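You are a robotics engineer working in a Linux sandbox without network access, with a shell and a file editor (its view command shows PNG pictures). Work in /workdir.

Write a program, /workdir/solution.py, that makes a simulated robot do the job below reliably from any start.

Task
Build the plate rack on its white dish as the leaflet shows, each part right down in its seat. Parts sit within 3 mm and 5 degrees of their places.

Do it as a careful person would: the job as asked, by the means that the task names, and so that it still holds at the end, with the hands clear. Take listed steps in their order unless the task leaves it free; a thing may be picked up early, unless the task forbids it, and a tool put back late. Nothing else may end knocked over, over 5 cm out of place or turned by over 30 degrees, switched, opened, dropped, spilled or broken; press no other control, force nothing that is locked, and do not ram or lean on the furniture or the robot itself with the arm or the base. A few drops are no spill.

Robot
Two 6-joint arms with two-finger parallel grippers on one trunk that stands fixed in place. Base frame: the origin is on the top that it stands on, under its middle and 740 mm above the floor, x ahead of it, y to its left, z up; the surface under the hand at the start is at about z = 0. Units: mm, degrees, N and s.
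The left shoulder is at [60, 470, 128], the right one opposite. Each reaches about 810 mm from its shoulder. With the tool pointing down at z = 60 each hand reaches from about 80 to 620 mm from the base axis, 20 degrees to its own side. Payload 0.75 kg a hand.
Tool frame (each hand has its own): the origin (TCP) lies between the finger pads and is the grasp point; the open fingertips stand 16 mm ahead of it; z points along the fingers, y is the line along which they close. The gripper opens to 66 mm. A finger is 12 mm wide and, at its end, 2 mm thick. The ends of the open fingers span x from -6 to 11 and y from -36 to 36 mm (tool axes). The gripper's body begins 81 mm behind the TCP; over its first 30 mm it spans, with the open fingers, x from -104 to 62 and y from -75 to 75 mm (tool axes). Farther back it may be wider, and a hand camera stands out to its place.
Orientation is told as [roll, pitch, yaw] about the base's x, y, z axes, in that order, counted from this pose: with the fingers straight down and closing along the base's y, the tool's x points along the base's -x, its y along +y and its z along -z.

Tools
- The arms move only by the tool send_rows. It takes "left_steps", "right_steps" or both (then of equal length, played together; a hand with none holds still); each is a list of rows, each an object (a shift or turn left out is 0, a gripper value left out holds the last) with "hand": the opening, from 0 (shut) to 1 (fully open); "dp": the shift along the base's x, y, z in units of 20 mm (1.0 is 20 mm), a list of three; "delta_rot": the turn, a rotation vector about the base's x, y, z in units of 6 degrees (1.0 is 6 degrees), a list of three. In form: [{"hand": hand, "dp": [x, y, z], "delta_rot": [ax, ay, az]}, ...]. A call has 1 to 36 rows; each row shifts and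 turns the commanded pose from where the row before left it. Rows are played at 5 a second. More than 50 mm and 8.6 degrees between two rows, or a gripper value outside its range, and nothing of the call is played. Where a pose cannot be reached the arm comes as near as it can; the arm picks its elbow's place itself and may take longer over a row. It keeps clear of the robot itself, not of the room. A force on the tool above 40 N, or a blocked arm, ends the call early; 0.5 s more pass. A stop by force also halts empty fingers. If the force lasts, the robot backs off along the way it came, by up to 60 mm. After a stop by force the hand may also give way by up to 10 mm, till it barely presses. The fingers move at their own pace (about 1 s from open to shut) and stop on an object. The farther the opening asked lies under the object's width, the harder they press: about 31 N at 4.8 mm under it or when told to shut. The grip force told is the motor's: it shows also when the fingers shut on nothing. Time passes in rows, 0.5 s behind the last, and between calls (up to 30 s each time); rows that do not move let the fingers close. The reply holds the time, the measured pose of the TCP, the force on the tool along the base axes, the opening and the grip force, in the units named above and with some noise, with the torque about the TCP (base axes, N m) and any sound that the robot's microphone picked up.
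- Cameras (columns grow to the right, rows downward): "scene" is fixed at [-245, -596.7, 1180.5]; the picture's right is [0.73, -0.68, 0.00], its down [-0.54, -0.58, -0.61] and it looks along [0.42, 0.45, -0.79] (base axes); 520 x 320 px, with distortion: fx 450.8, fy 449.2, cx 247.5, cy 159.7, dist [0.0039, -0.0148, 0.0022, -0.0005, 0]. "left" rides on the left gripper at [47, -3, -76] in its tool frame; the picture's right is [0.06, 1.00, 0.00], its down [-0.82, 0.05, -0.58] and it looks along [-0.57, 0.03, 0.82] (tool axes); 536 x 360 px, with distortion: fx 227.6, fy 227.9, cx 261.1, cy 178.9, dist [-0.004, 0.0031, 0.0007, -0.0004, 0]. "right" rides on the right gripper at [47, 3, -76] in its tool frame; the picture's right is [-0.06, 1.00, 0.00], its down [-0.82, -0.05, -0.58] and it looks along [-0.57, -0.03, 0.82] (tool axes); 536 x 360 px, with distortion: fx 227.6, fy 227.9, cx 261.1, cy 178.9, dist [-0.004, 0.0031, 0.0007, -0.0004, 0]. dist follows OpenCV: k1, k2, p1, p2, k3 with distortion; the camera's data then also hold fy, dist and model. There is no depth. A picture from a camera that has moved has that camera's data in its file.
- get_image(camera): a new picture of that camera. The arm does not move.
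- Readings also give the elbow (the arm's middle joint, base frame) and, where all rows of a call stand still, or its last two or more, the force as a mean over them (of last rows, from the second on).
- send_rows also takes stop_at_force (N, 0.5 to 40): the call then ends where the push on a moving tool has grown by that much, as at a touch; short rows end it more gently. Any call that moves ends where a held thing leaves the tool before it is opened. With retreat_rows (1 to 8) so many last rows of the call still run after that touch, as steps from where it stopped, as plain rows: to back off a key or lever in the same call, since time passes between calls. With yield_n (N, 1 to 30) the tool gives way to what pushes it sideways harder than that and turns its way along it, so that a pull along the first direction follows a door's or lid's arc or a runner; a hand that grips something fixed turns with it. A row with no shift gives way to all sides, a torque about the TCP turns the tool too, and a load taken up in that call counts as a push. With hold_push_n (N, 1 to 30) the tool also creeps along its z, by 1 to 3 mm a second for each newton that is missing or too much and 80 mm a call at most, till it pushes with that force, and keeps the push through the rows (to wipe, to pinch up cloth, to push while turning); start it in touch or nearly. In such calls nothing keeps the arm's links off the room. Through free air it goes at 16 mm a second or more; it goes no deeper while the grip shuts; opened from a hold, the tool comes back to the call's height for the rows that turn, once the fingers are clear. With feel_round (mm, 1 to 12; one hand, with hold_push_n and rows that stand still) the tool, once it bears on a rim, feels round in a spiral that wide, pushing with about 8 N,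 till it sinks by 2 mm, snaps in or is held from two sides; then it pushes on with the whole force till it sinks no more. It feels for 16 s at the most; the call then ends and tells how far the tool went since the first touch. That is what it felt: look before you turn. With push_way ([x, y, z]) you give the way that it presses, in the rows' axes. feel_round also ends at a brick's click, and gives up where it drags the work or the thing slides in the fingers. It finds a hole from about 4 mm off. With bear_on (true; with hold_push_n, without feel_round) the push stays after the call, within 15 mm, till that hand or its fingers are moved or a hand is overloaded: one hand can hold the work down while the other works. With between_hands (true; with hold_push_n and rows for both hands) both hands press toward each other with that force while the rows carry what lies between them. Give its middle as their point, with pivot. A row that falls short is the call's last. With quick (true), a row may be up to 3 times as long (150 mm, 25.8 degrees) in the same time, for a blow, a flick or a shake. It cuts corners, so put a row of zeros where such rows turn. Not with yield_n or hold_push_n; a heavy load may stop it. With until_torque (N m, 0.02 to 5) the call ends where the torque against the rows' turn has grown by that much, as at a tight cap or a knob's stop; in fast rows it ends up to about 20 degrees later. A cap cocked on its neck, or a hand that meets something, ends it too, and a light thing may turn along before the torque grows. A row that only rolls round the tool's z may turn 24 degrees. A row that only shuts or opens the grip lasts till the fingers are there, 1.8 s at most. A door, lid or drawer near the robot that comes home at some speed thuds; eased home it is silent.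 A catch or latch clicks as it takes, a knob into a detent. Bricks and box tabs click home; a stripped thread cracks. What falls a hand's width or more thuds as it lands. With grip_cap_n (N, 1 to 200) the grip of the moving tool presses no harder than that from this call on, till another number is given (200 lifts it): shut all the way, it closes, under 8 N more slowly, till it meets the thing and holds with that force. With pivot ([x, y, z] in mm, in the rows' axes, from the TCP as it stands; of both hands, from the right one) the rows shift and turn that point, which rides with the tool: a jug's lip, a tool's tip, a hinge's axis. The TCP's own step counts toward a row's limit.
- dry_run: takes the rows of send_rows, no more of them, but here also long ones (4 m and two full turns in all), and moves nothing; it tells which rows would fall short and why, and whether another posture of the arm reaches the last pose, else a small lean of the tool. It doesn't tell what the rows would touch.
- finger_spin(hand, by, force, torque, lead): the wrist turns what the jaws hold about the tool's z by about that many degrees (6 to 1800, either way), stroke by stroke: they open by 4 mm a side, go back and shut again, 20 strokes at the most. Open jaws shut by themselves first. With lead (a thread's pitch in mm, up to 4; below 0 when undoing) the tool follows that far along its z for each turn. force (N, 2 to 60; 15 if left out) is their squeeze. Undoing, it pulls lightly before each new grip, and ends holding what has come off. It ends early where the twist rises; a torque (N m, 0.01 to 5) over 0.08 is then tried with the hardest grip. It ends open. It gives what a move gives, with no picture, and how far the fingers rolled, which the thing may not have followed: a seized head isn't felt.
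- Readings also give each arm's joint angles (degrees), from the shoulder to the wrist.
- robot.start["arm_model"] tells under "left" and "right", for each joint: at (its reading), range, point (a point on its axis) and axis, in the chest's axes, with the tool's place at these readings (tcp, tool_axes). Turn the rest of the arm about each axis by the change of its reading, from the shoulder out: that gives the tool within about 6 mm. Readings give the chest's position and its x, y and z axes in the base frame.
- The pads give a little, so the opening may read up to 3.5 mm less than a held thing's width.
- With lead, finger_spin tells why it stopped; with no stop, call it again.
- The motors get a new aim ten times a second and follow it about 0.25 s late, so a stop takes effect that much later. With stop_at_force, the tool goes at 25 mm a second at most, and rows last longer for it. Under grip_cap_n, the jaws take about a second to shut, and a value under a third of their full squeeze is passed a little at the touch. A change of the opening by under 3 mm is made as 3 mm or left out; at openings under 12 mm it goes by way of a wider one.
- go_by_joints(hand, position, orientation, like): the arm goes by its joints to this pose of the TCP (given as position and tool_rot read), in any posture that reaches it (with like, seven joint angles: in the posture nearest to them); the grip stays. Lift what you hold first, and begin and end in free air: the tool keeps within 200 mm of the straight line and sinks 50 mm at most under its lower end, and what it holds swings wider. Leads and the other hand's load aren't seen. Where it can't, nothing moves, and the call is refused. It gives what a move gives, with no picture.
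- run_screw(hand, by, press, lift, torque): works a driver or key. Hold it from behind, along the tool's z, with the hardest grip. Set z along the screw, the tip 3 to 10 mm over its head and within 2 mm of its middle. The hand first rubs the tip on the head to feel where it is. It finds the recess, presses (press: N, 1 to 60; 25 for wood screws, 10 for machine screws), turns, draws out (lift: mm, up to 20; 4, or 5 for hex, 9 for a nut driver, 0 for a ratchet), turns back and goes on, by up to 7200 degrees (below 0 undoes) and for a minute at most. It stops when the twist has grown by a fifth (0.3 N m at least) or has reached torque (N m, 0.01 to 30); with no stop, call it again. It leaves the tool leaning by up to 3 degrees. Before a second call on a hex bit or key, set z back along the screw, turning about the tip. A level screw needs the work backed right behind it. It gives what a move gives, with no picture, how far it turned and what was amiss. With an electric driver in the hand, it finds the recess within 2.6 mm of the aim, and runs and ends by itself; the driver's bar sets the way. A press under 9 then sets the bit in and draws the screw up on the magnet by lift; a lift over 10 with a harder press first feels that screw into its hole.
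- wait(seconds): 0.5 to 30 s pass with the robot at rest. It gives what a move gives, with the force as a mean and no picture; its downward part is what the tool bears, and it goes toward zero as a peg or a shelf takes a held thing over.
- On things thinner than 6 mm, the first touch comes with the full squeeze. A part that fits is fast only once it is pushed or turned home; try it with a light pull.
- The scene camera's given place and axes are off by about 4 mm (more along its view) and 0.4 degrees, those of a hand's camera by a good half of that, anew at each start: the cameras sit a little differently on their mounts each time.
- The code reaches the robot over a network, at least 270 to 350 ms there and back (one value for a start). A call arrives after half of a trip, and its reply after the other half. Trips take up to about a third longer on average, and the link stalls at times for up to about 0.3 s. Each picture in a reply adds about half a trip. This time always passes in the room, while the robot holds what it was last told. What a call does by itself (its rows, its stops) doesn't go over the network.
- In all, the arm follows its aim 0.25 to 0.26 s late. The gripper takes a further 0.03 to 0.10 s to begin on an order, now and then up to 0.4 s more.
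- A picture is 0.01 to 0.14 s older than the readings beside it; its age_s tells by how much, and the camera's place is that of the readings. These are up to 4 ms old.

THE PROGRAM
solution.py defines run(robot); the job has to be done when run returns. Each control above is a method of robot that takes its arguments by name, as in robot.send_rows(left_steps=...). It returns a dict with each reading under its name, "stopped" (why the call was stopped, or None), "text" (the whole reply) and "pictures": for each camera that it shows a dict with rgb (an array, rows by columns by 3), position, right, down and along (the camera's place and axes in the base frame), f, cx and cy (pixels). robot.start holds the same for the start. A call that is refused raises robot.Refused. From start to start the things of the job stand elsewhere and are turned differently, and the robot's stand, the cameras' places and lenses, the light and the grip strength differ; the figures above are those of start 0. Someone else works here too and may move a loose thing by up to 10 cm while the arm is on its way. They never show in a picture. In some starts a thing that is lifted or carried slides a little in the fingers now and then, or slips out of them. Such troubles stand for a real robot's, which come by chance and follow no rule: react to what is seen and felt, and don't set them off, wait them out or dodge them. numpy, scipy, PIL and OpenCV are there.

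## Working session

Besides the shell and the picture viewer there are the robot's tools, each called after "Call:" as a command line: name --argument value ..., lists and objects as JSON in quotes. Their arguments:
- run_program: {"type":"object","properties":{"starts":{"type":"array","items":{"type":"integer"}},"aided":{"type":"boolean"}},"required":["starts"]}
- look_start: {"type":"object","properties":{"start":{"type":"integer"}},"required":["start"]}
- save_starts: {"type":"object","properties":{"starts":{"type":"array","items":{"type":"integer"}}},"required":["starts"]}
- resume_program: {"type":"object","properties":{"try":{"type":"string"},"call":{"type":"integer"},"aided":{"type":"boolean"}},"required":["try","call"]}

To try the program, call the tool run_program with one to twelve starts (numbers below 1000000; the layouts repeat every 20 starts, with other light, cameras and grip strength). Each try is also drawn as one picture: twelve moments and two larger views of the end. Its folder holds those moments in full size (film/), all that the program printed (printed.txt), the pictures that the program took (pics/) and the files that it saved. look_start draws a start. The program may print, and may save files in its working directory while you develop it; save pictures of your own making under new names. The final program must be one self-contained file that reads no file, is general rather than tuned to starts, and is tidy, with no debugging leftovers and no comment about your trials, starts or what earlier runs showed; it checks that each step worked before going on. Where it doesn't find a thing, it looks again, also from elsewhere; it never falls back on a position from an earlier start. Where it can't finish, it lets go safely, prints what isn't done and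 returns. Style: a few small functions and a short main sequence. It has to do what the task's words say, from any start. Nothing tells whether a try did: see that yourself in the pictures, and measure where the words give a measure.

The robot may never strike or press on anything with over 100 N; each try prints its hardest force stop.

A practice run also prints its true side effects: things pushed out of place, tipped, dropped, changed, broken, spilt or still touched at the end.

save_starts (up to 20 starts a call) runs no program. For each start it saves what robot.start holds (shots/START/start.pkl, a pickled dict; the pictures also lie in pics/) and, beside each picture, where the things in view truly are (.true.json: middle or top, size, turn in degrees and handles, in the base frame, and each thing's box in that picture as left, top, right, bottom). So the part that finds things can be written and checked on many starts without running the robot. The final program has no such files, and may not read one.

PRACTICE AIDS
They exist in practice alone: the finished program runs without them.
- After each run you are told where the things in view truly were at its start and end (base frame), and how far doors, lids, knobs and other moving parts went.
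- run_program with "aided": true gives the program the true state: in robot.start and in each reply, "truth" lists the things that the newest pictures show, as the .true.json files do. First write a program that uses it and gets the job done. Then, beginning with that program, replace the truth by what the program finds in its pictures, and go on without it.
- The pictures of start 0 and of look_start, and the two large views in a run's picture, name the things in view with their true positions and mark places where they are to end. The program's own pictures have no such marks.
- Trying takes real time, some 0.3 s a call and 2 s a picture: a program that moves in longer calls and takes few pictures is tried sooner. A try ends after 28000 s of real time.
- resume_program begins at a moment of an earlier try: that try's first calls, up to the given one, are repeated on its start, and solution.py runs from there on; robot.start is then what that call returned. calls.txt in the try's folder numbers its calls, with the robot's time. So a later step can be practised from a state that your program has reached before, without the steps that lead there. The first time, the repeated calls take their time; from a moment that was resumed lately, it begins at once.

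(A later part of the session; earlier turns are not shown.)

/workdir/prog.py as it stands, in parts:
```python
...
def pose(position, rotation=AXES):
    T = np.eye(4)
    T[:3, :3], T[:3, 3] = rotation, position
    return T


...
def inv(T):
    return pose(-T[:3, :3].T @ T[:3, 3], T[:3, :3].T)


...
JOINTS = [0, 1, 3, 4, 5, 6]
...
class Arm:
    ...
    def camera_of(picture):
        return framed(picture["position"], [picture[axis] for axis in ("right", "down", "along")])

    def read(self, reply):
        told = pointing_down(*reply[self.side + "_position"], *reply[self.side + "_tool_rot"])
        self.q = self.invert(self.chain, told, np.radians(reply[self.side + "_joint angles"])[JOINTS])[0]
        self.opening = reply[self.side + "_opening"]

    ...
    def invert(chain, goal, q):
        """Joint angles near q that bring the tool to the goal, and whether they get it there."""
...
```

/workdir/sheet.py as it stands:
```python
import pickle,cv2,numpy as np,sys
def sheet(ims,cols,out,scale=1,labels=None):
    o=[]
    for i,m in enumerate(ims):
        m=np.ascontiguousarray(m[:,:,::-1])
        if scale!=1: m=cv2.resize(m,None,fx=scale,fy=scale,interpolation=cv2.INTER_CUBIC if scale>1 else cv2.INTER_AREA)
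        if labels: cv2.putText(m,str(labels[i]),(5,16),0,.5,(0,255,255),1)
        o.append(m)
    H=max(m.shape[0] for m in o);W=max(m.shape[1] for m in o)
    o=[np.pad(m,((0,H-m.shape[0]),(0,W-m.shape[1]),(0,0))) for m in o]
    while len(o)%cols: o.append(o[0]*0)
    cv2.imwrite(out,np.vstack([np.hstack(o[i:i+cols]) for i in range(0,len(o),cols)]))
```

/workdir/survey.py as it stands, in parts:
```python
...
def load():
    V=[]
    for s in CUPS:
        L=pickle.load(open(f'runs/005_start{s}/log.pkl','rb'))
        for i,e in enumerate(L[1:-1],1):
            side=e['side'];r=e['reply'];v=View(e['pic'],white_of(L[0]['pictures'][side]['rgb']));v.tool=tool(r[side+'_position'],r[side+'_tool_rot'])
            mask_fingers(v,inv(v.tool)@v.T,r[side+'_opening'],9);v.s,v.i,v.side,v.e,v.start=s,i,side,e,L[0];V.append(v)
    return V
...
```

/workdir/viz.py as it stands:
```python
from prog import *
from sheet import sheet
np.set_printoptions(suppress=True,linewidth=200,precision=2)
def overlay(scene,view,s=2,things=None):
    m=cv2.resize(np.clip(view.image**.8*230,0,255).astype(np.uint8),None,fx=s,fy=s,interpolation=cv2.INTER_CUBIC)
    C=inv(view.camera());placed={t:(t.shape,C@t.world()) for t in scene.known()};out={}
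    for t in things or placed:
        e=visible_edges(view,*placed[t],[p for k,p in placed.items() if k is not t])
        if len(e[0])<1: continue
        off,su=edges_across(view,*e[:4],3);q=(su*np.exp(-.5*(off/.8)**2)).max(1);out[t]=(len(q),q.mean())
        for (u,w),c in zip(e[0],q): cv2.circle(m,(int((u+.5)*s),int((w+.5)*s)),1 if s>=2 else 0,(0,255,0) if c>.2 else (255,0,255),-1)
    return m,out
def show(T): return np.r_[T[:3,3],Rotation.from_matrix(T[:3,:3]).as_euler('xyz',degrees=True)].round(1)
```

```bash
cd /workdir && cut -c1-210 runs/010_start3/log.txt; echo; cut -c1-210 runs/010_start7/log.txt | head -70
```

```text
  26    64 === fill 0 bar
  26    64 > pick
  29   106 look l [ 467.3  317.4   92.5 -179.3    9.4   89.5] op 66.0 dis:206/0.34 hoo:48/0.33 rai:51/0.48 rai:49/0.46 bar:134/0.52 bar:114/0.51
  29   106      bar  [472.7 313.4  16.6   0.7   0.4 -90.4] dish: [176.  315.2   0.7   0.7   0.4 -90.1] true [476. 314.  36.] yaw -90.0 tilt 0 err [5.  1.1 0.7]
  33   110 look l [470.8 316.8  80.5 179.7   9.6  89.3] op 34.0 dis:43/0.31 rai:54/0.46 rai:46/0.43 bar:62/0.51 bar:112/0.50
  33   110      bar  [472.5 313.6  16.1   0.5   0.3 -90.4] dish: [176.  315.1   0.3   0.5   0.3 -90.1] true [476. 314.  36.] yaw -90.0 tilt 0 err [5.1 1.  0.3]
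  35   113 look l [471.5 312.8  51.6 179.7   9.9  89.3] op 34.0 rai:49/0.41 bar:52/0.48 bar:99/0.48
  35   113      bar  [472.6 313.7  15.9   0.3   0.1 -90.4] dish: [176.1 315.1   0.1   0.3   0.  -90.2] true [476. 314.  36.] yaw -90.0 tilt 0 err [5.3 1.  0.1]
  42   123 look l [472.  309.2  90.4 179.9  10.3  89.8] op 17.4 hoo:57/0.46 rai:41/0.46 bar:74/0.60 bar:78/0.41
  42   123      bar held [   8.9    0.4   34.7  179.7  -10.3 -179.7] dish: [176.3 312.8  38.9  -0.1  -0.  -90.2] true [476. 313.  75.] yaw -90.0 tilt 0 err [ 5.6 -0.2 -0.1]
  42   123 > insert
  45   134 look l [ 297.2  -64.    80.3 -179.5   11.9  179.8] op 17.4 dis:132/0.41 bar:78/0.44
  45   134      bar held [   8.9    0.4   34.8  179.7  -10.2 -179.8] dish: [  0.9 -62.9  28.7  -0.8  -1.8  -0.2] true [304. -63.  65.] yaw 0.0 tilt 2 err [ 1.6  0.4 -0.3]
  50   139 look l [297.  -62.   70.7 179.2   9.9 179.8] op 17.4 dis:120/0.42 bar:79/0.41
  50   139      bar held [   8.9    0.4   34.9  179.6  -10.1 -179.8] dish: [ -0.5 -60.1  19.1   0.4   0.2   0.1] true [303. -61.  56.] yaw 0.0 tilt 1 err [ 1.9  0.7 -0.9]
  55   145 look l [297.2 -62.   70.6 179.5  10.  179.6] op 17.4 dis:120/0.39 bar:79/0.40
  55   145      bar held [   8.9    0.3   34.8  179.6  -10.1 -179.8] dish: [ -0.3 -60.3  19.    0.1   0.2  -0.3] true [303. -61.  56.] yaw 0.0 tilt 1 err [ 2.   0.6 -1. ]
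  56   146   low 12.5 [ 1.3  0.3 13.6]
  57   148   low 10.0 [-0.2  0.4 10.1]
  58   149   low 7.5 [-0.  -0.8  9.4]
  59   150   low 5.0 [ 0.1 -1.   9.3]
  60   150 look l [297.  -63.5  65.1 179.9  10.3 179.9] op 17.4 dis:109/0.37 bar:79/0.47
  60   150      bar held [   8.9    0.4   34.8  179.6  -10.1 -179.8] dish: [ -0.3 -62.1  13.6  -0.3  -0.2   0. ] true [304. -62.  50.] yaw 0.0 tilt 1 err [ 0.9  0.  -0.4]
  60   150 after lower [1.1 9.8]
  62   152 look l [ 296.2  -64.9   80.2 -179.7   10.5 -179.8] op 17.4 dis:133/0.40 bar:79/0.43
  62   152      bar held [   8.8    0.3   34.9  179.6  -10.1 -179.8] dish: [ -0.9 -63.8  28.5  -0.7  -0.4   0.3] true [303. -64.  65.] yaw 0.0 tilt 1 err [ 1.3  0.5 -0.5]
  67   158 look l [296.2 -61.9  76.4 179.4   9.8 179.5] op 17.4 dis:134/0.39 bar:79/0.40
  67   158      bar held [   8.8    0.3   34.8  179.5  -10.1 -179.8] dish: [ -1.3 -60.2  24.8   0.2   0.3  -0.3] true [302. -60.  61.] yaw 0.0 tilt 1 err [ 2.1 -0.2 -0.2]
  72   163 look l [ 298.2  -63.7   76.9  179.9   10.7 -180. ] op 17.4 dis:126/0.40 bar:78/0.38
  72   163      bar held [   9.     0.2   34.7  179.5  -10.3 -179.8] dish: [  1.1 -62.3  25.3  -0.4  -0.4   0.2] true [304. -62.  62.] yaw 0.0 tilt 0 err [ 2.3 -0.2 -0.7]
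  73   165   low 12.5 [-0.8  0.7  7.7]
  74   166   low 10.0 [-1.   1.1 13. ]
  75   168   low 7.5 [0.  1.7 9.2]
  76   169   low 5.0 [-0.1  0.7  5.5]
  77   170   low 2.5 [-0.1  0.6  5.6]
  78   172   low -2.5 [0.2 0.1 5.2]
  79   172 look l [297.5 -62.5  61.1 179.5  10.5 179.7] op 17.4 dis:104/0.33 bar:76/0.45
  79   172      bar held [   9.8    0.3   34.9  179.5  -12.8 -179.7] dish: [ -0.5 -60.8   9.2   0.    2.3  -0.1] true [303. -61.  46.] yaw 0.0 tilt 2 err [ 2.6  0.1 -0.8]
  79   172 after lower [0.6 9. ]
  81   174 look l [296.1 -60.2  74.1 178.9  10.2 179.7] op 17.4 dis:135/0.41 bar:76/0.38
  81   174      bar held [   9.9    0.3   34.8  179.5  -12.8 -179.7] dish: [ -2.1 -58.2  22.3   0.6   2.6  -0. ] true [302. -59.  59.] yaw 0.0 tilt 3 err [ 2.1  0.6 -0.7]
  86   179 look l [297.7 -62.7  76.5 179.6  12.8 179.8] op 17.4 dis:131/0.41 bar:76/0.37
  86   179      bar held [   9.9    0.3   34.8  179.5  -12.8 -179.7] dish: [  1.2 -61.   24.6   0.    0.   -0. ] true [305. -61.  61.] yaw 0.0 tilt 0 err [ 1.5 -0.  -0.4]
  91   185 look l [296.4 -62.6  72.5 179.6  12.8 179.8] op 17.4 dis:127/0.36 bar:76/0.39
  91   185      bar held [   9.9    0.3   34.8  179.6  -12.8 -179.7] dish: [ -0.  -60.9  20.6   0.   -0.   -0.1] true [304. -61.  57.] yaw 0.0 tilt 0 err [ 1.2  0.  -0.4]
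  92   186   low 12.5 [ 1.  -0.6 15.9]
  93   188   low 10.0 [ 2.4 -0.2 10.7]
  94   189   low 7.5 [ 2.5 -0.2  9.2]
  95   190   low 5.0 [ 2.5 -0.2  6.3]
  96   191   low 2.5 [2.1 0.5 0.6]
  97   193   low -2.5 [2.3 0.2 0.5]
  98   194   low -7.5 [ 2.6 -0.2  0.5]
  99   194 look l [ 299.1  -62.8   57.  -179.9   13.2  179.8] op 17.4 dis:107/0.31 bar:74/0.44
  99   194      bar held [  10.1    0.3   34.7  179.7  -13.1 -179.9] dish: [  2.7 -61.4   5.1  -0.4  -0.1  -0.1] true [306. -61.  42.] yaw 0.0 tilt 0 err [ 2.  -0.3 -0.9]
  99   194 after lower [2.8 1.3]
  99   194 > let_go
 103   202 > confirm
 104   202 look l [ 290.4  -62.    97.7 -179.7   13.3  179.8] op 66.0 dis:226/0.32 rai:135/0.50 rai:97/0.59 bar:112/0.52
 104   202      bar  [297.8 -62.6  20.8  -0.   -0.4  -0.4] dish: [  3.3 -61.4   5.   -0.   -0.4  -0.1] true [306. -61.  42.] yaw 0.0 tilt 0 err [ 2.4 -0.4 -1. ]
 104   202 confirm 3.3 1.7
 104   202 TROUBLE in confirm the bar is 3.3 mm beside and 1.7 mm above its seat
 104   202 Traceback (most recent call last):
  File "solution.py", line 1219, in run
    _run(REC)
    ~~~~^^^^^
  File "solution.py", line 1139, in run
    fill(scene, seat, seats)
    ~~~~^^^^^^^^^^^^^^^^^^^^
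  File "solution.py", line 1212, in fill
    return _fill(scene, seat, seats)
  File "solution.py", line 1127, in fill
    move_part(scene, seat, way)
    ~~~~~~~~~^^^^^^^^^^^^^^^^^^
  File "solution.py", line 1113, in move_part
    confirm(scene, arm, part, seat)
    ~~~~~~~^^^^^^^^^^^^^^^^^^^^^^^^
  File "solution.py", line 1204, in g
    try: return f(*a, **k)
                ~^^^^^^^^^
  File "solution.py", line 1101, in confirm
    raise Trouble(f"the {part.kind} is {beside:.1f} mm beside and {above:.1f} mm above its seat")
<run_path>.Trouble: the bar is 3.3 mm beside and 1.7 mm above its seat


  26    65 === fill 0 bar
  26    65 > pick
  29   106 look l [ 450.6  248.2   94.6 -178.6    9.7   90.2] op 66.1 dis:253/0.46 hoo:46/0.50 rai:65/0.65 rai:117/0.57 bar:93/0.50 bar:110/0.54
  29   106      bar  [452.9 241.1  15.9  -0.1  -0.3  89.8] dish: [156.1 245.4   0.   -0.1  -0.3  89.8] true [457. 246.  36.] yaw 90.0 tilt 0 err [ 4.3 -0.7  0. ]
  35   114 look l [455.3 245.1  80.3 180.   10.   90.1] op 26.0 rai:57/0.63 rai:101/0.59 bar:60/0.48 bar:103/0.57
  35   114      bar  [452.9 241.1  15.2  -0.   -0.4  89.8] dish: [156.1 245.3  -0.5  -0.   -0.4  89.8] true [457. 246.  36.] yaw 90.0 tilt 0 err [ 4.4 -0.8 -0.5]
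  38   118 look l [455.1 240.3  51.2 179.8   9.7  89.6] op 26.0 rai:42/0.62 rai:83/0.54 bar:51/0.27 bar:96/0.55
  38   118      bar  [453.2 241.1  15.3   0.   -0.2  89.8] dish: [156.3 245.3  -0.5   0.   -0.2  89.8] true [457. 246.  36.] yaw 90.0 tilt 0 err [ 4.6 -0.8 -0.5]
  45   128 look l [457.9 239.8  91.  179.7   9.6  89.3] op 17.6 hoo:48/0.56 rai:89/0.60 bar:82/0.55 bar:80/0.47
  45   128      bar held [   7.4   -0.3   33.8 -179.9  -10.1 -179.7] dish: [160.8 245.6  40.6   0.5   0.5 -90.9] true [461. 246.  77.] yaw 89.0 tilt 1 err [ 4.9 -0.6 -0.4]
  45   128 > insert
  48   138 look l [ 299.5  -67.8   80.2 -178.9   11.2 -179.2] op 17.6 dis:104/0.49 bar:84/0.45
  48   138      bar held [   7.1   -0.4   34.4 -179.9   -9.8 -179.7] dish: [  2.4 -64.6  29.2  -0.9  -1.4   0.4] true [304. -64.  66.] yaw -180.0 tilt 2 err [ 3.2 -0.3 -0.8]
  53   144 look l [ 298.7  -65.    74.  -179.4   10.  -179.7] op 17.6 dis:96/0.48 bar:85/0.48
  53   144      bar held [   7.1   -0.4   34.4 -180.    -9.7 -179.7] dish: [  0.9 -61.7  23.   -0.5  -0.2  -0. ] true [303. -62.  60.] yaw 180.0 tilt 1 err [ 3.1  0.5 -1. ]
  56   147 look l [ 298.1  -64.8   69.2  179.9    9.8 -179.8] op 17.6 dis:93/0.46 bar:85/0.46
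  56   147      bar held [   7.1   -0.5   34.3  179.9   -9.7 -179.7] dish: [  0.  -61.1  18.3   0.1  -0.    0.1] true [302. -61.  55.] yaw -180.0 tilt 0 err [ 3.3 -0.1 -0.7]
  57   149   low 12.5 [-0.3 -0.9 14.3]
  58   150   low 10.0 [-0.2  0.2  6.4]
  59   151   low 7.5 [0.3 0.4 5. ]
  60   153   low 5.0 [0.3 0.4 5.1]
  61   154   low 2.5 [0.4 0.4 5.1]
  62   155   low -2.5 [ 0.7 -0.2  4.8]
  63   155 look l [ 298.6  -64.5   59.6 -179.2   10.2 -179.9] op 17.6 dis:77/0.44 bar:73/0.52
  63   155      bar held [   8.3   -0.5   33.7 -179.9  -12.6 -180. ] dish: [ -0.4 -61.4   9.   -0.6   2.4  -0. ] true [303. -61.  46.] yaw -180.0 tilt 2 err [ 2.7 -0.2 -1. ]
  63   155 after lower [0.6 9. ]
  65   157 look l [ 297.6  -64.    66.7 -179.5   10.   179.5] op 17.6 dis:83/0.48 bar:73/0.53
  65   157      bar held [   8.5   -0.4   33.6 -179.7  -12.8  180. ] dish: [ -1.7 -60.6  16.3  -0.1   2.8  -0.4] true [302. -61.  53.] yaw 180.0 tilt 3 err [ 2.5  0.5 -0.8]
  70   163 look l [ 297.7  -63.6   78.2 -179.7   12.5  179.9] op 17.6 dis:103/0.50 bar:73/0.48
  70   163      bar held [   8.3   -0.3   33.7 -179.6  -12.7  180. ] dish: [ -0.1 -60.   27.7   0.1   0.1  -0.1] true [302. -60.  65.] yaw 180.0 tilt 0 err [ 3.3 -0.  -1.3]
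  75   169 look l [ 298.3  -65.2   72.  -179.5   12.8  179.9] op 17.6 dis:94/0.47 bar:73/0.48
  75   169      bar held [   8.3   -0.3   33.8 -179.5  -12.6  180. ] dish: [  0.7 -61.7  21.4   0.   -0.2  -0.1] true [303. -62.  58.] yaw 180.0 tilt 0 err [ 3.   0.3 -0.6]
  76   171   low 12.5 [0.  0.8 8.9]
  77   172   low 10.0 [0.1 0.6 9.2]
  78   174   low 7.5 [0.1 0.6 8.6]
  79   175   low 5.0 [-0.1  0.4  6.9]
  80   176   low 2.5 [-0.1  0.6  5.1]
  81   177   low -2.5 [ 0.6 -0.5  5.1]
  82   177 look l [ 298.6  -64.9   59.4 -179.2   12.9 -179.9] op 17.4 dis:77/0.44 bar:70/0.54
  82   177      bar held [   9.3   -0.3   33.3 -179.5  -15.3 -179.9] dish: [ -0.  -61.6   9.   -0.3   2.4  -0.1] true [303. -61.  46.] yaw 180.0 tilt 2 err [ 3.1 -0.5 -1. ]
  82   177 after lower [0.7 8.9]
  84   180 look l [ 298.4  -63.1   67.6 -179.7   12.7 -180. ] op 17.4 dis:85/0.48 bar:70/0.51
  84   180      bar held [   9.5   -0.3   33.  -179.5  -16.2 -179.9] dish: [ -0.6 -59.4  17.4   0.3   3.4  -0.1] true [303. -60.  54.] yaw 180.0 tilt 3 err [ 2.9  0.5 -0.6]
  89   185 look l [ 297.   -64.7   74.3 -179.3   16.2 -179.9] op 17.4 dis:98/0.49 bar:70/0.44
  89   185      bar held [   9.2   -0.2   33.1 -179.4  -15.9 -179.9] dish: [  0.3 -61.2  24.1  -0.   -0.3  -0.1] true [303. -61.  61.] yaw 180.0 tilt 1 err [ 2.5 -0.1 -0.9]
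  94   191 look l [ 297.4  -64.5   69.8 -179.1   16.1 -179.8] op 17.4 dis:93/0.46 bar:70/0.44
  94   191      bar held [   9.1   -0.2   33.2 -179.4  -15.8 -179.9] dish: [  0.9 -61.1  19.5  -0.2  -0.3  -0. ] true [303. -61.  56.] yaw 180.0 tilt 1 err [ 3.  -0.  -0.5]
  95   193   low 12.5 [-0.5 -0.5 15.7]
  96   194   low 10.0 [0.5 0.1 9.5]
  97   196   low 7.5 [ 1.  -0.8  9.6]
  98   197   low 5.0 [ 1.7 -2.3  9.5]
  99   197 look l [ 298.4  -66.4   63.6 -178.9   16.  -179.8] op 17.4 dis:87/0.42 bar:70/0.45
  99   197      bar held [   9.3   -0.2   33.4 -179.4  -15.7 -179.8] dish: [  1.8 -63.   13.   -0.4  -0.3  -0.2] true [304. -63.  50.] yaw 180.0 tilt 1 err [ 2.9  0.1 -1. ]
  99   197 after lower [2.9 9.5]
 101   199 look l [ 299.   -66.9   76.4 -179.    16.1  180. ] op 17.4 dis:106/0.46 bar:70/0.43
 101   199      bar held [   9.5   -0.2   33.3 -179.4  -15.9 -179.8] dish: [  2.2 -63.5  25.8  -0.3  -0.2  -0.3] true [305. -64.  63.] yaw 180.0 tilt 0 err [ 2.4  0.6 -1.2]
 106   205 look l [ 295.   -64.5   74.2 -179.3   15.9  180. ] op 17.4 dis:99/0.47 bar:70/0.45
 106   205      bar held [   9.5   -0.1   33.3 -179.4  -15.9 -179.8] dish: [ -1.9 -60.9  23.7   0.    0.1  -0.3] true [301. -61.  61.] yaw 180.0 tilt 0 err [ 2.4  0.1 -1.3]
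 111   210 look l [ 297.   -64.5   72.6 -179.2   15.9 -179.7] op 17.4 dis:98/0.48 bar:70/0.45
 111   210      bar held [   9.5   -0.1   33.3 -179.3  -15.9 -179.8] dish: [  0.1 -61.   22.1  -0.1  -0.   -0. ] true [303. -61.  59.] yaw 180.0 tilt 0 err [ 2.4  0.1 -0.9]
 112   212   low 12.5 [ 0.  -0.5 13.8]
 113   214   low 10.0 [-0.4  0.2  8.9]
 114   215   low 7.5 [-0.2 -0.3 11.4]
 115   216   low 5.0 [-0.8 -0.9  8.8]
 116   217   low 2.5 [-0.6 -1.   8.6]
 117   217 look l [ 296.4  -65.2   63.  -178.9   16.2 -179.6] op 17.4 dis:85/0.45 bar:71/0.46
 117   217      bar held [   9.7   -0.1   33.  -179.3  -17.2 -179.9] dish: [ -0.7 -61.8  12.7  -0.3   0.9   0.1] true [302. -62.  49.] yaw -180.0 tilt 1 err [ 2.9  0.3 -0.3]
 117   217 after lower [ 1.1 10.2]
 119   219 look l [ 295.2  -63.7   67.6 -179.4   15.8 -179.6] op 17.4 dis:92/0.45 bar:70/0.48
 119   219      bar held [   9.6   -0.1   33.4 -179.3  -16.5 -179.9] dish: [ -2.  -60.1  17.    0.2   0.7   0.2] true [301. -60.  54.] yaw -180.0 tilt 1 err [ 2.6 -0.1 -1. ]
```

```bash
cd /workdir && export OMP_NUM_THREADS=1 && cat > jlog.py <<'E'
from viz import *
import pickle,sys,types,glob
def jlog(run,side='left'):
    R=pickle.load(open(f'runs/{run}/rec.pkl','rb'))
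    sc,seats,_=pickle.load(open(sorted(glob.glob(f'runs/{run}/snap*'))[0],'rb'))
    a=sc.arms[side!='left']
    cmd=a.home.copy();qc=a.zero.copy();a.q=a.zero.copy();out=[]
    for n,(name,kw,o) in enumerate(R,1):
        if name=='send_rows' and side+'_steps' in kw:
            for r in kw[side+'_steps']:
                cmd=pose(cmd[:3,3]+np.array(r.get('dp',[0,0,0]))*20,Rotation.from_rotvec(np.array(r.get('delta_rot',[0,0,0]))*6.,degrees=True).as_matrix()@cmd[:3,:3])
                qc=a.invert(a.chain,cmd,qc)[0]
            a.read(o);out.append((n,len(kw[side+'_steps']),np.degrees(qc),np.degrees(a.q),np.array(o[side+'_ft_force']),np.array(o[side+'_joint angles'])[JOINTS]))
        elif name=='get_image' and kw['camera']==side:
            q=a.invert(a.chain,a.camera_of(o['pictures'][side])@inv(a.camera_place),a.q)[0];out.append((n,0,np.degrees(qc),np.degrees(q),np.zeros(3),np.degrees(q)))
    return out,a
if __name__=='__main__':
    out,a=jlog(sys.argv[1]);p=out[0]
    for e in out:
        if int(sys.argv[2])<=e[0]<=int(sys.argv[3]): print('%3d %2d'%e[:2],'dcmd',' '.join('%5.2f'%x for x in e[2]-p[2]),'| dq',' '.join('%5.2f'%x for x in e[3]-p[3]),'| lag',' '.join('%5.2f'%x for x in e[2]-e[3]),'|',e[4])
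        p=e
E
python jlog.py 010_start3 43 99
```

```text
 43 36 dcmd 52.13 33.40 -60.50 -20.03 26.92 145.27 | dq 52.51 32.95 -60.34 -21.62 25.39 145.62 | lag -0.06 -1.22 -0.11  0.34 -0.01  0.10 | [ 2.7 -5.3  0.7]
 44  3 dcmd  0.00 -1.11  6.16  0.39 -5.01  0.85 | dq  0.02 -1.15  7.69  0.17 -6.15  1.15 | lag -0.08 -1.18 -1.65  0.57  1.13 -0.20 | [ 3.6 -8.2 -1.1]
 45  0 dcmd  0.00  0.00  0.00  0.00  0.00  0.00 | dq -0.02 -0.06  0.00  0.02  0.07 -0.11 | lag -0.06 -1.11 -1.65  0.55  1.06 -0.09 | [0. 0. 0.]
 46  2 dcmd -0.68  2.34 -2.47  1.15  1.86 -0.79 | dq -0.45 -0.02 -0.94  1.19  1.21 -0.55 | lag -0.29  1.25 -3.18  0.50  1.71 -0.32 | [-2.2  5.4 -2.3]
 47  3 dcmd -0.06  1.23 -0.67  0.17  0.62 -0.07 | dq -0.05  1.42 -1.21  0.15  0.79 -0.12 | lag -0.30  1.06 -2.63  0.52  1.54 -0.28 | [-3.1  5.3 -1.7]
 48  2 dcmd -0.02  0.10 -0.01  0.05 -0.01  0.02 | dq -0.03  0.60 -0.67  0.14  0.54 -0.14 | lag -0.28  0.57 -1.97  0.43  0.99 -0.11 | [-3.   5.9 -1.2]
 49  2 dcmd  0.01 -1.38  1.34 -0.43 -0.88  0.34 | dq  0.04  0.16  0.44 -0.08 -0.39  0.22 | lag -0.31 -0.97 -1.06  0.08  0.50  0.01 | [ 1.8 -4.4 -0.2]
 50  0 dcmd  0.00  0.00  0.00  0.00  0.00  0.00 | dq -0.03 -0.19  0.26  0.04 -0.12 -0.01 | lag -0.28 -0.78 -1.33  0.05  0.61  0.02 | [0. 0. 0.]
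 51  2 dcmd -0.02 -0.52  1.14 -0.01 -1.05  0.10 | dq -0.01 -0.21  1.46 -0.25 -1.24  0.46 | lag -0.29 -1.10 -1.65  0.28  0.80 -0.34 | [ 3.  -8.1 -0.7]
 52  2 dcmd  0.01 -0.21 -1.26  0.52  0.65 -0.48 | dq  0.01 -0.12 -1.51  0.13  0.76 -0.51 | lag -0.29 -1.19 -1.39  0.67  0.70 -0.30 | [-0.1  1.  -2.5]
 53  2 dcmd  0.00 -0.11  1.61  0.05 -0.82  0.33 | dq -0.03 -0.29  1.99  0.21 -1.15  0.28 | lag -0.26 -1.01 -1.78  0.51  1.03 -0.26 | [ 0.8 -2.2 -2.7]
 54  2 dcmd  0.29  1.12 -1.65 -0.48  0.98 -0.30 | dq  0.00  0.05 -0.79  0.02  0.70 -0.39 | lag  0.02  0.07 -2.64  0.01  1.30 -0.17 | [-0.2  1.1 -1.9]
 55  0 dcmd  0.00  0.00  0.00  0.00  0.00  0.00 | dq -0.01  0.00 -0.02 -0.05 -0.03 -0.04 | lag  0.03  0.07 -2.61  0.05  1.33 -0.13 | [0. 0. 0.]
 56  2 dcmd  0.04  0.13  1.06 -0.17 -0.89  0.51 | dq  0.02  0.03  0.25 -0.39 -0.48  0.21 | lag  0.05  0.17 -1.80  0.28  0.93  0.17 | [ 1.3 -5.1 -0.2]
 57  2 dcmd  0.03  0.10  0.45  0.55 -0.42  0.23 | dq  0.03 -0.03  0.69  0.26 -0.52  0.30 | lag  0.05  0.30 -2.05  0.57  1.03  0.10 | [ 0.1  1.  -0.7]
 58  2 dcmd  0.00  0.01  0.45 -0.36 -0.46  0.08 | dq  0.02 -0.05  0.22  0.01 -0.48  0.04 | lag  0.03  0.37 -1.82  0.19  1.05  0.14 | [ 1.2 -3.  -0.3]
 59  2 dcmd  0.00  0.02  0.43 -0.01 -0.45  0.08 | dq -0.00  0.09 -0.15  0.00  0.06 -0.01 | lag  0.03  0.30 -1.24  0.19  0.55  0.22 | [ 0.  -0.1 -0.8]
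 60  0 dcmd  0.00  0.00  0.00  0.00  0.00  0.00 | dq  0.05 -0.11  0.18 -0.06 -0.08  0.07 | lag -0.02  0.41 -1.41  0.25  0.62  0.15 | [0. 0. 0.]
 61  3 dcmd  0.06 -0.23 -3.56  0.01  3.04 -0.61 | dq  0.18  0.03 -2.78 -0.13  2.42  0.11 | lag -0.14  0.15 -2.19  0.38  1.24 -0.57 | [-1.7  4.6 -1.8]
 62  0 dcmd  0.00  0.00  0.00  0.00  0.00  0.00 | dq  0.02 -0.04 -0.00  0.01  0.02 -0.01 | lag -0.16  0.19 -2.19  0.36  1.23 -0.55 | [0. 0. 0.]
 63  2 dcmd -0.45  0.27  0.96  0.53  0.22 -0.53 | dq -0.21  0.05  0.40  0.45  0.62 -0.63 | lag -0.40  0.42 -1.63  0.44  0.82 -0.46 | [-0.5  2.7 -0.8]
 64  2 dcmd -0.02  0.22 -1.00 -0.58 -0.79  0.01 | dq -0.03  0.12 -0.95 -0.25 -0.45 -0.04 | lag -0.39  0.51 -1.68  0.12  0.48 -0.41 | [-3.1  5.8 -2.3]
 65  2 dcmd  0.00  0.13  1.43 -0.01  0.01  0.24 | dq  0.02  0.11  0.93 -0.23 -0.46  0.26 | lag -0.40  0.53 -1.18  0.34  0.95 -0.43 | [-0.1  1.2 -0.2]
 66  2 dcmd -0.01  0.03 -0.98  0.53  0.81 -0.37 | dq -0.02 -0.09 -0.05  0.31  0.74 -0.44 | lag -0.40  0.65 -2.10  0.56  1.03 -0.36 | [-1.7  5.3 -1.1]
 67  0 dcmd  0.00  0.00  0.00  0.00  0.00  0.00 | dq  0.01  0.03 -0.12  0.10  0.08 -0.09 | lag -0.41  0.62 -1.98  0.45  0.95 -0.27 | [0. 0. 0.]
 68  2 dcmd  0.02  0.10  1.70 -0.49 -1.58  0.56 | dq -0.10  0.27  1.28 -0.07 -1.37  0.48 | lag -0.29  0.45 -1.56  0.03  0.74 -0.19 | [ 0.9 -1.8  0.3]
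 69  2 dcmd  0.35 -1.15 -1.08 -0.15  0.51  0.01 | dq  0.05 -0.14 -1.44 -0.38  0.92  0.05 | lag  0.01 -0.56 -1.19  0.26  0.33 -0.23 | [ 1.3 -3.8 -1.2]
 70  2 dcmd  0.05 -0.02  1.73  0.52 -1.10 -0.23 | dq -0.01 -0.00  2.37  0.43 -1.84 -0.31 | lag  0.07 -0.58 -1.83  0.35  1.07 -0.15 | [ 3.4 -7.6  0.5]
 71  2 dcmd  0.06 -0.03 -1.82 -0.55  1.24  0.42 | dq  0.13 -0.20 -1.93 -0.56  1.36  0.47 | lag  0.00 -0.41 -1.73  0.36  0.96 -0.20 | [-0.8  2.5 -2.1]
 72  0 dcmd  0.00  0.00  0.00  0.00  0.00  0.00 | dq  0.02  0.03 -0.18 -0.03  0.17 -0.03 | lag -0.02 -0.45 -1.55  0.39  0.79 -0.16 | [0. 0. 0.]
 73  3 dcmd -0.26  1.17  1.83  0.48 -1.16 -0.23 | dq -0.06 -0.03  2.57  0.42 -1.92 -0.10 | lag -0.22  0.75 -2.29  0.45  1.56 -0.29 | [ 2.1 -5.1  2.7]
 74  2 dcmd  0.02  0.15 -1.10 -0.53  0.74  0.34 | dq  0.03  0.16 -1.31 -0.08  1.37  0.18 | lag -0.22  0.74 -2.08  0.01  0.92 -0.14 | [-2.   4.2  0.1]
 75  2 dcmd  0.00  0.02  1.28 -0.01 -0.89  0.08 | dq  0.04  0.21  0.38 -0.39 -0.41  0.05 | lag -0.26  0.55 -1.17  0.39  0.44 -0.11 | [-0.2 -0.9  0.5]
 76  2 dcmd  0.00 -0.98  0.44  0.35 -0.45  0.08 | dq -0.07  0.05  0.57  0.29 -0.82  0.09 | lag -0.19 -0.48 -1.30  0.46  0.81 -0.12 | [ 4.  -6.8  1.5]
 77  2 dcmd  0.00  0.03  0.42 -0.37 -0.44  0.08 | dq  0.09 -0.09  0.17 -0.19 -0.14  0.11 | lag -0.28 -0.37 -1.05  0.29  0.51 -0.16 | [-0.5 -2.4  1.4]
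 78  3 dcmd  0.00  0.07  0.81  0.35 -0.87  0.15 | dq  0.03 -0.22  0.52 -0.12 -0.56 -0.02 | lag -0.31 -0.07 -0.77  0.75  0.20  0.01 | [ 1.  -1.7  3.4]
 79  0 dcmd  0.00  0.00  0.00  0.00  0.00  0.00 | dq -0.00 -0.09  0.11 -0.00 -0.07 -0.01 | lag -0.31  0.02 -0.88  0.75  0.27  0.02 | [0. 0. 0.]
 80  3 dcmd  0.08 -0.33 -4.15 -0.23  3.94 -0.75 | dq  0.00 -0.04 -2.37  0.10  3.08 -0.43 | lag -0.23 -0.27 -2.66  0.42  1.13 -0.31 | [-0.8  1.7 -2.8]
 81  0 dcmd  0.00  0.00  0.00  0.00  0.00  0.00 | dq  0.01 -0.11  0.16 -0.00 -0.10 -0.01 | lag -0.24 -0.17 -2.82  0.42  1.23 -0.30 | [0. 0. 0.]
 82  3 dcmd  1.00 -1.11  2.93 -2.62 -2.63  1.38 | dq  0.65 -0.47  2.30 -2.16 -2.61  1.29 | lag  0.11 -0.80 -2.19 -0.04  1.22 -0.22 | [ 3.1 -7.3 -0.8]
 83  2 dcmd  0.06 -0.43 -0.84 -0.09  0.75 -0.29 | dq  0.18 -0.33 -0.41 -0.55  0.80 -0.31 | lag -0.01 -0.90 -2.61  0.42  1.16 -0.20 | [ 1.1 -1.  -2.7]
 84  2 dcmd -0.34 -0.16 -0.00  0.71 -0.77  0.36 | dq -0.02 -0.04 -1.03  0.65 -0.11  0.23 | lag -0.34 -1.02 -1.58  0.48  0.50 -0.07 | [ 1.6 -0.1 -1.7]
 85  2 dcmd -0.07 -0.13  1.66 -0.53 -0.25 -0.23 | dq -0.18  0.00  0.69 -0.06 -0.22 -0.15 | lag -0.22 -1.15 -0.61  0.02  0.48 -0.15 | [ 2.4 -5.9 -0.8]
 86  0 dcmd  0.00  0.00  0.00  0.00  0.00  0.00 | dq  0.01 -0.11  0.10 -0.07  0.05 -0.04 | lag -0.23 -1.04 -0.71  0.09  0.43 -0.11 | [0. 0. 0.]
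 87  2 dcmd  0.30 -0.16  1.25 -0.09 -1.07  0.48 | dq  0.05 -0.02  1.47 -0.09 -1.08  0.36 | lag  0.02 -1.18 -0.93  0.09  0.44 -0.00 | [ 3.9 -7.4 -0.8]
 88  2 dcmd -0.00 -0.06 -1.03  0.39 -0.04 -0.02 | dq  0.10 -0.02 -0.04 -0.04 -0.42  0.28 | lag -0.08 -1.22 -1.91  0.52  0.82 -0.30 | [ 0.4 -2.5 -2. ]
 89  2 dcmd -0.34 -0.04 -0.16  0.07  0.73 -0.44 | dq  0.04 -0.23 -0.59  0.08  0.93 -0.21 | lag -0.46 -1.04 -1.48  0.51  0.62 -0.54 | [-0.8  0.4 -1.9]
 90  2 dcmd -0.11  1.14  1.15  0.00 -0.89 -0.08 | dq -0.06 -0.01  0.55  0.00 -0.56 -0.06 | lag -0.51  0.12 -0.87  0.51  0.30 -0.55 | [-2.1  5.7 -1.6]
 91  0 dcmd  0.00  0.00  0.00  0.00  0.00  0.00 | dq -0.01  0.01 -0.13  0.02  0.14 -0.10 | lag -0.50  0.11 -0.74  0.49  0.15 -0.45 | [0. 0. 0.]
 92  2 dcmd -0.08  0.12  0.41  0.04 -0.53  0.26 | dq -0.10  0.07 -0.00  0.05 -0.30 -0.02 | lag -0.49  0.15 -0.34  0.48 -0.08 -0.17 | [ 0.6 -1.5  1.1]
 93  2 dcmd  0.01  0.09  0.82 -0.40 -0.74  0.23 | dq -0.14  0.09  0.82 -0.01 -0.92  0.03 | lag -0.34  0.15 -0.33  0.09  0.11  0.04 | [ 0.7 -1.8 -0.5]
 94  2 dcmd  0.26  0.03  0.41 -0.01 -0.44  0.09 | dq -0.01  0.02  0.24 -0.01 -0.25  0.14 | lag -0.07  0.16 -0.17  0.09 -0.08 -0.01 | [ 0.1 -0.1 -1.1]
 95  2 dcmd  0.00  0.04  0.40 -0.01 -0.43  0.09 | dq  0.01  0.09  0.38 -0.03 -0.43  0.29 | lag -0.07  0.11 -0.15  0.11 -0.08 -0.20 | [-0.9 -0.5  0. ]
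 96  2 dcmd  0.00  0.05  0.38 -0.01 -0.42  0.09 | dq  0.02 -0.06  1.18 -0.05 -1.04  0.03 | lag -0.10  0.22 -0.95  0.14  0.54 -0.14 | [ 1.3 -3.1  5.7]
 97  2 dcmd  0.00  0.11  0.73 -0.02 -0.83  0.18 | dq  0.03 -0.25  0.53 -0.13 -0.52  0.10 | lag -0.13  0.59 -0.74  0.25  0.22 -0.06 | [ 0.1 -0.9 11.5]
 98  3 dcmd  0.00  0.14  0.69  0.33 -0.81  0.18 | dq  0.04 -0.21  0.43 -0.13 -0.48 -0.01 | lag -0.17  0.93 -0.49  0.71 -0.11  0.13 | [-0.7  2.  11.9]
 99  0 dcmd  0.00  0.00  0.00  0.00  0.00  0.00 | dq -0.00  0.03 -0.13 -0.02  0.09  0.03 | lag -0.16  0.91 -0.35  0.73 -0.20  0.10 | [0. 0. 0.]
```

View /workdir/runs/010_start7/ov_0056.jpg

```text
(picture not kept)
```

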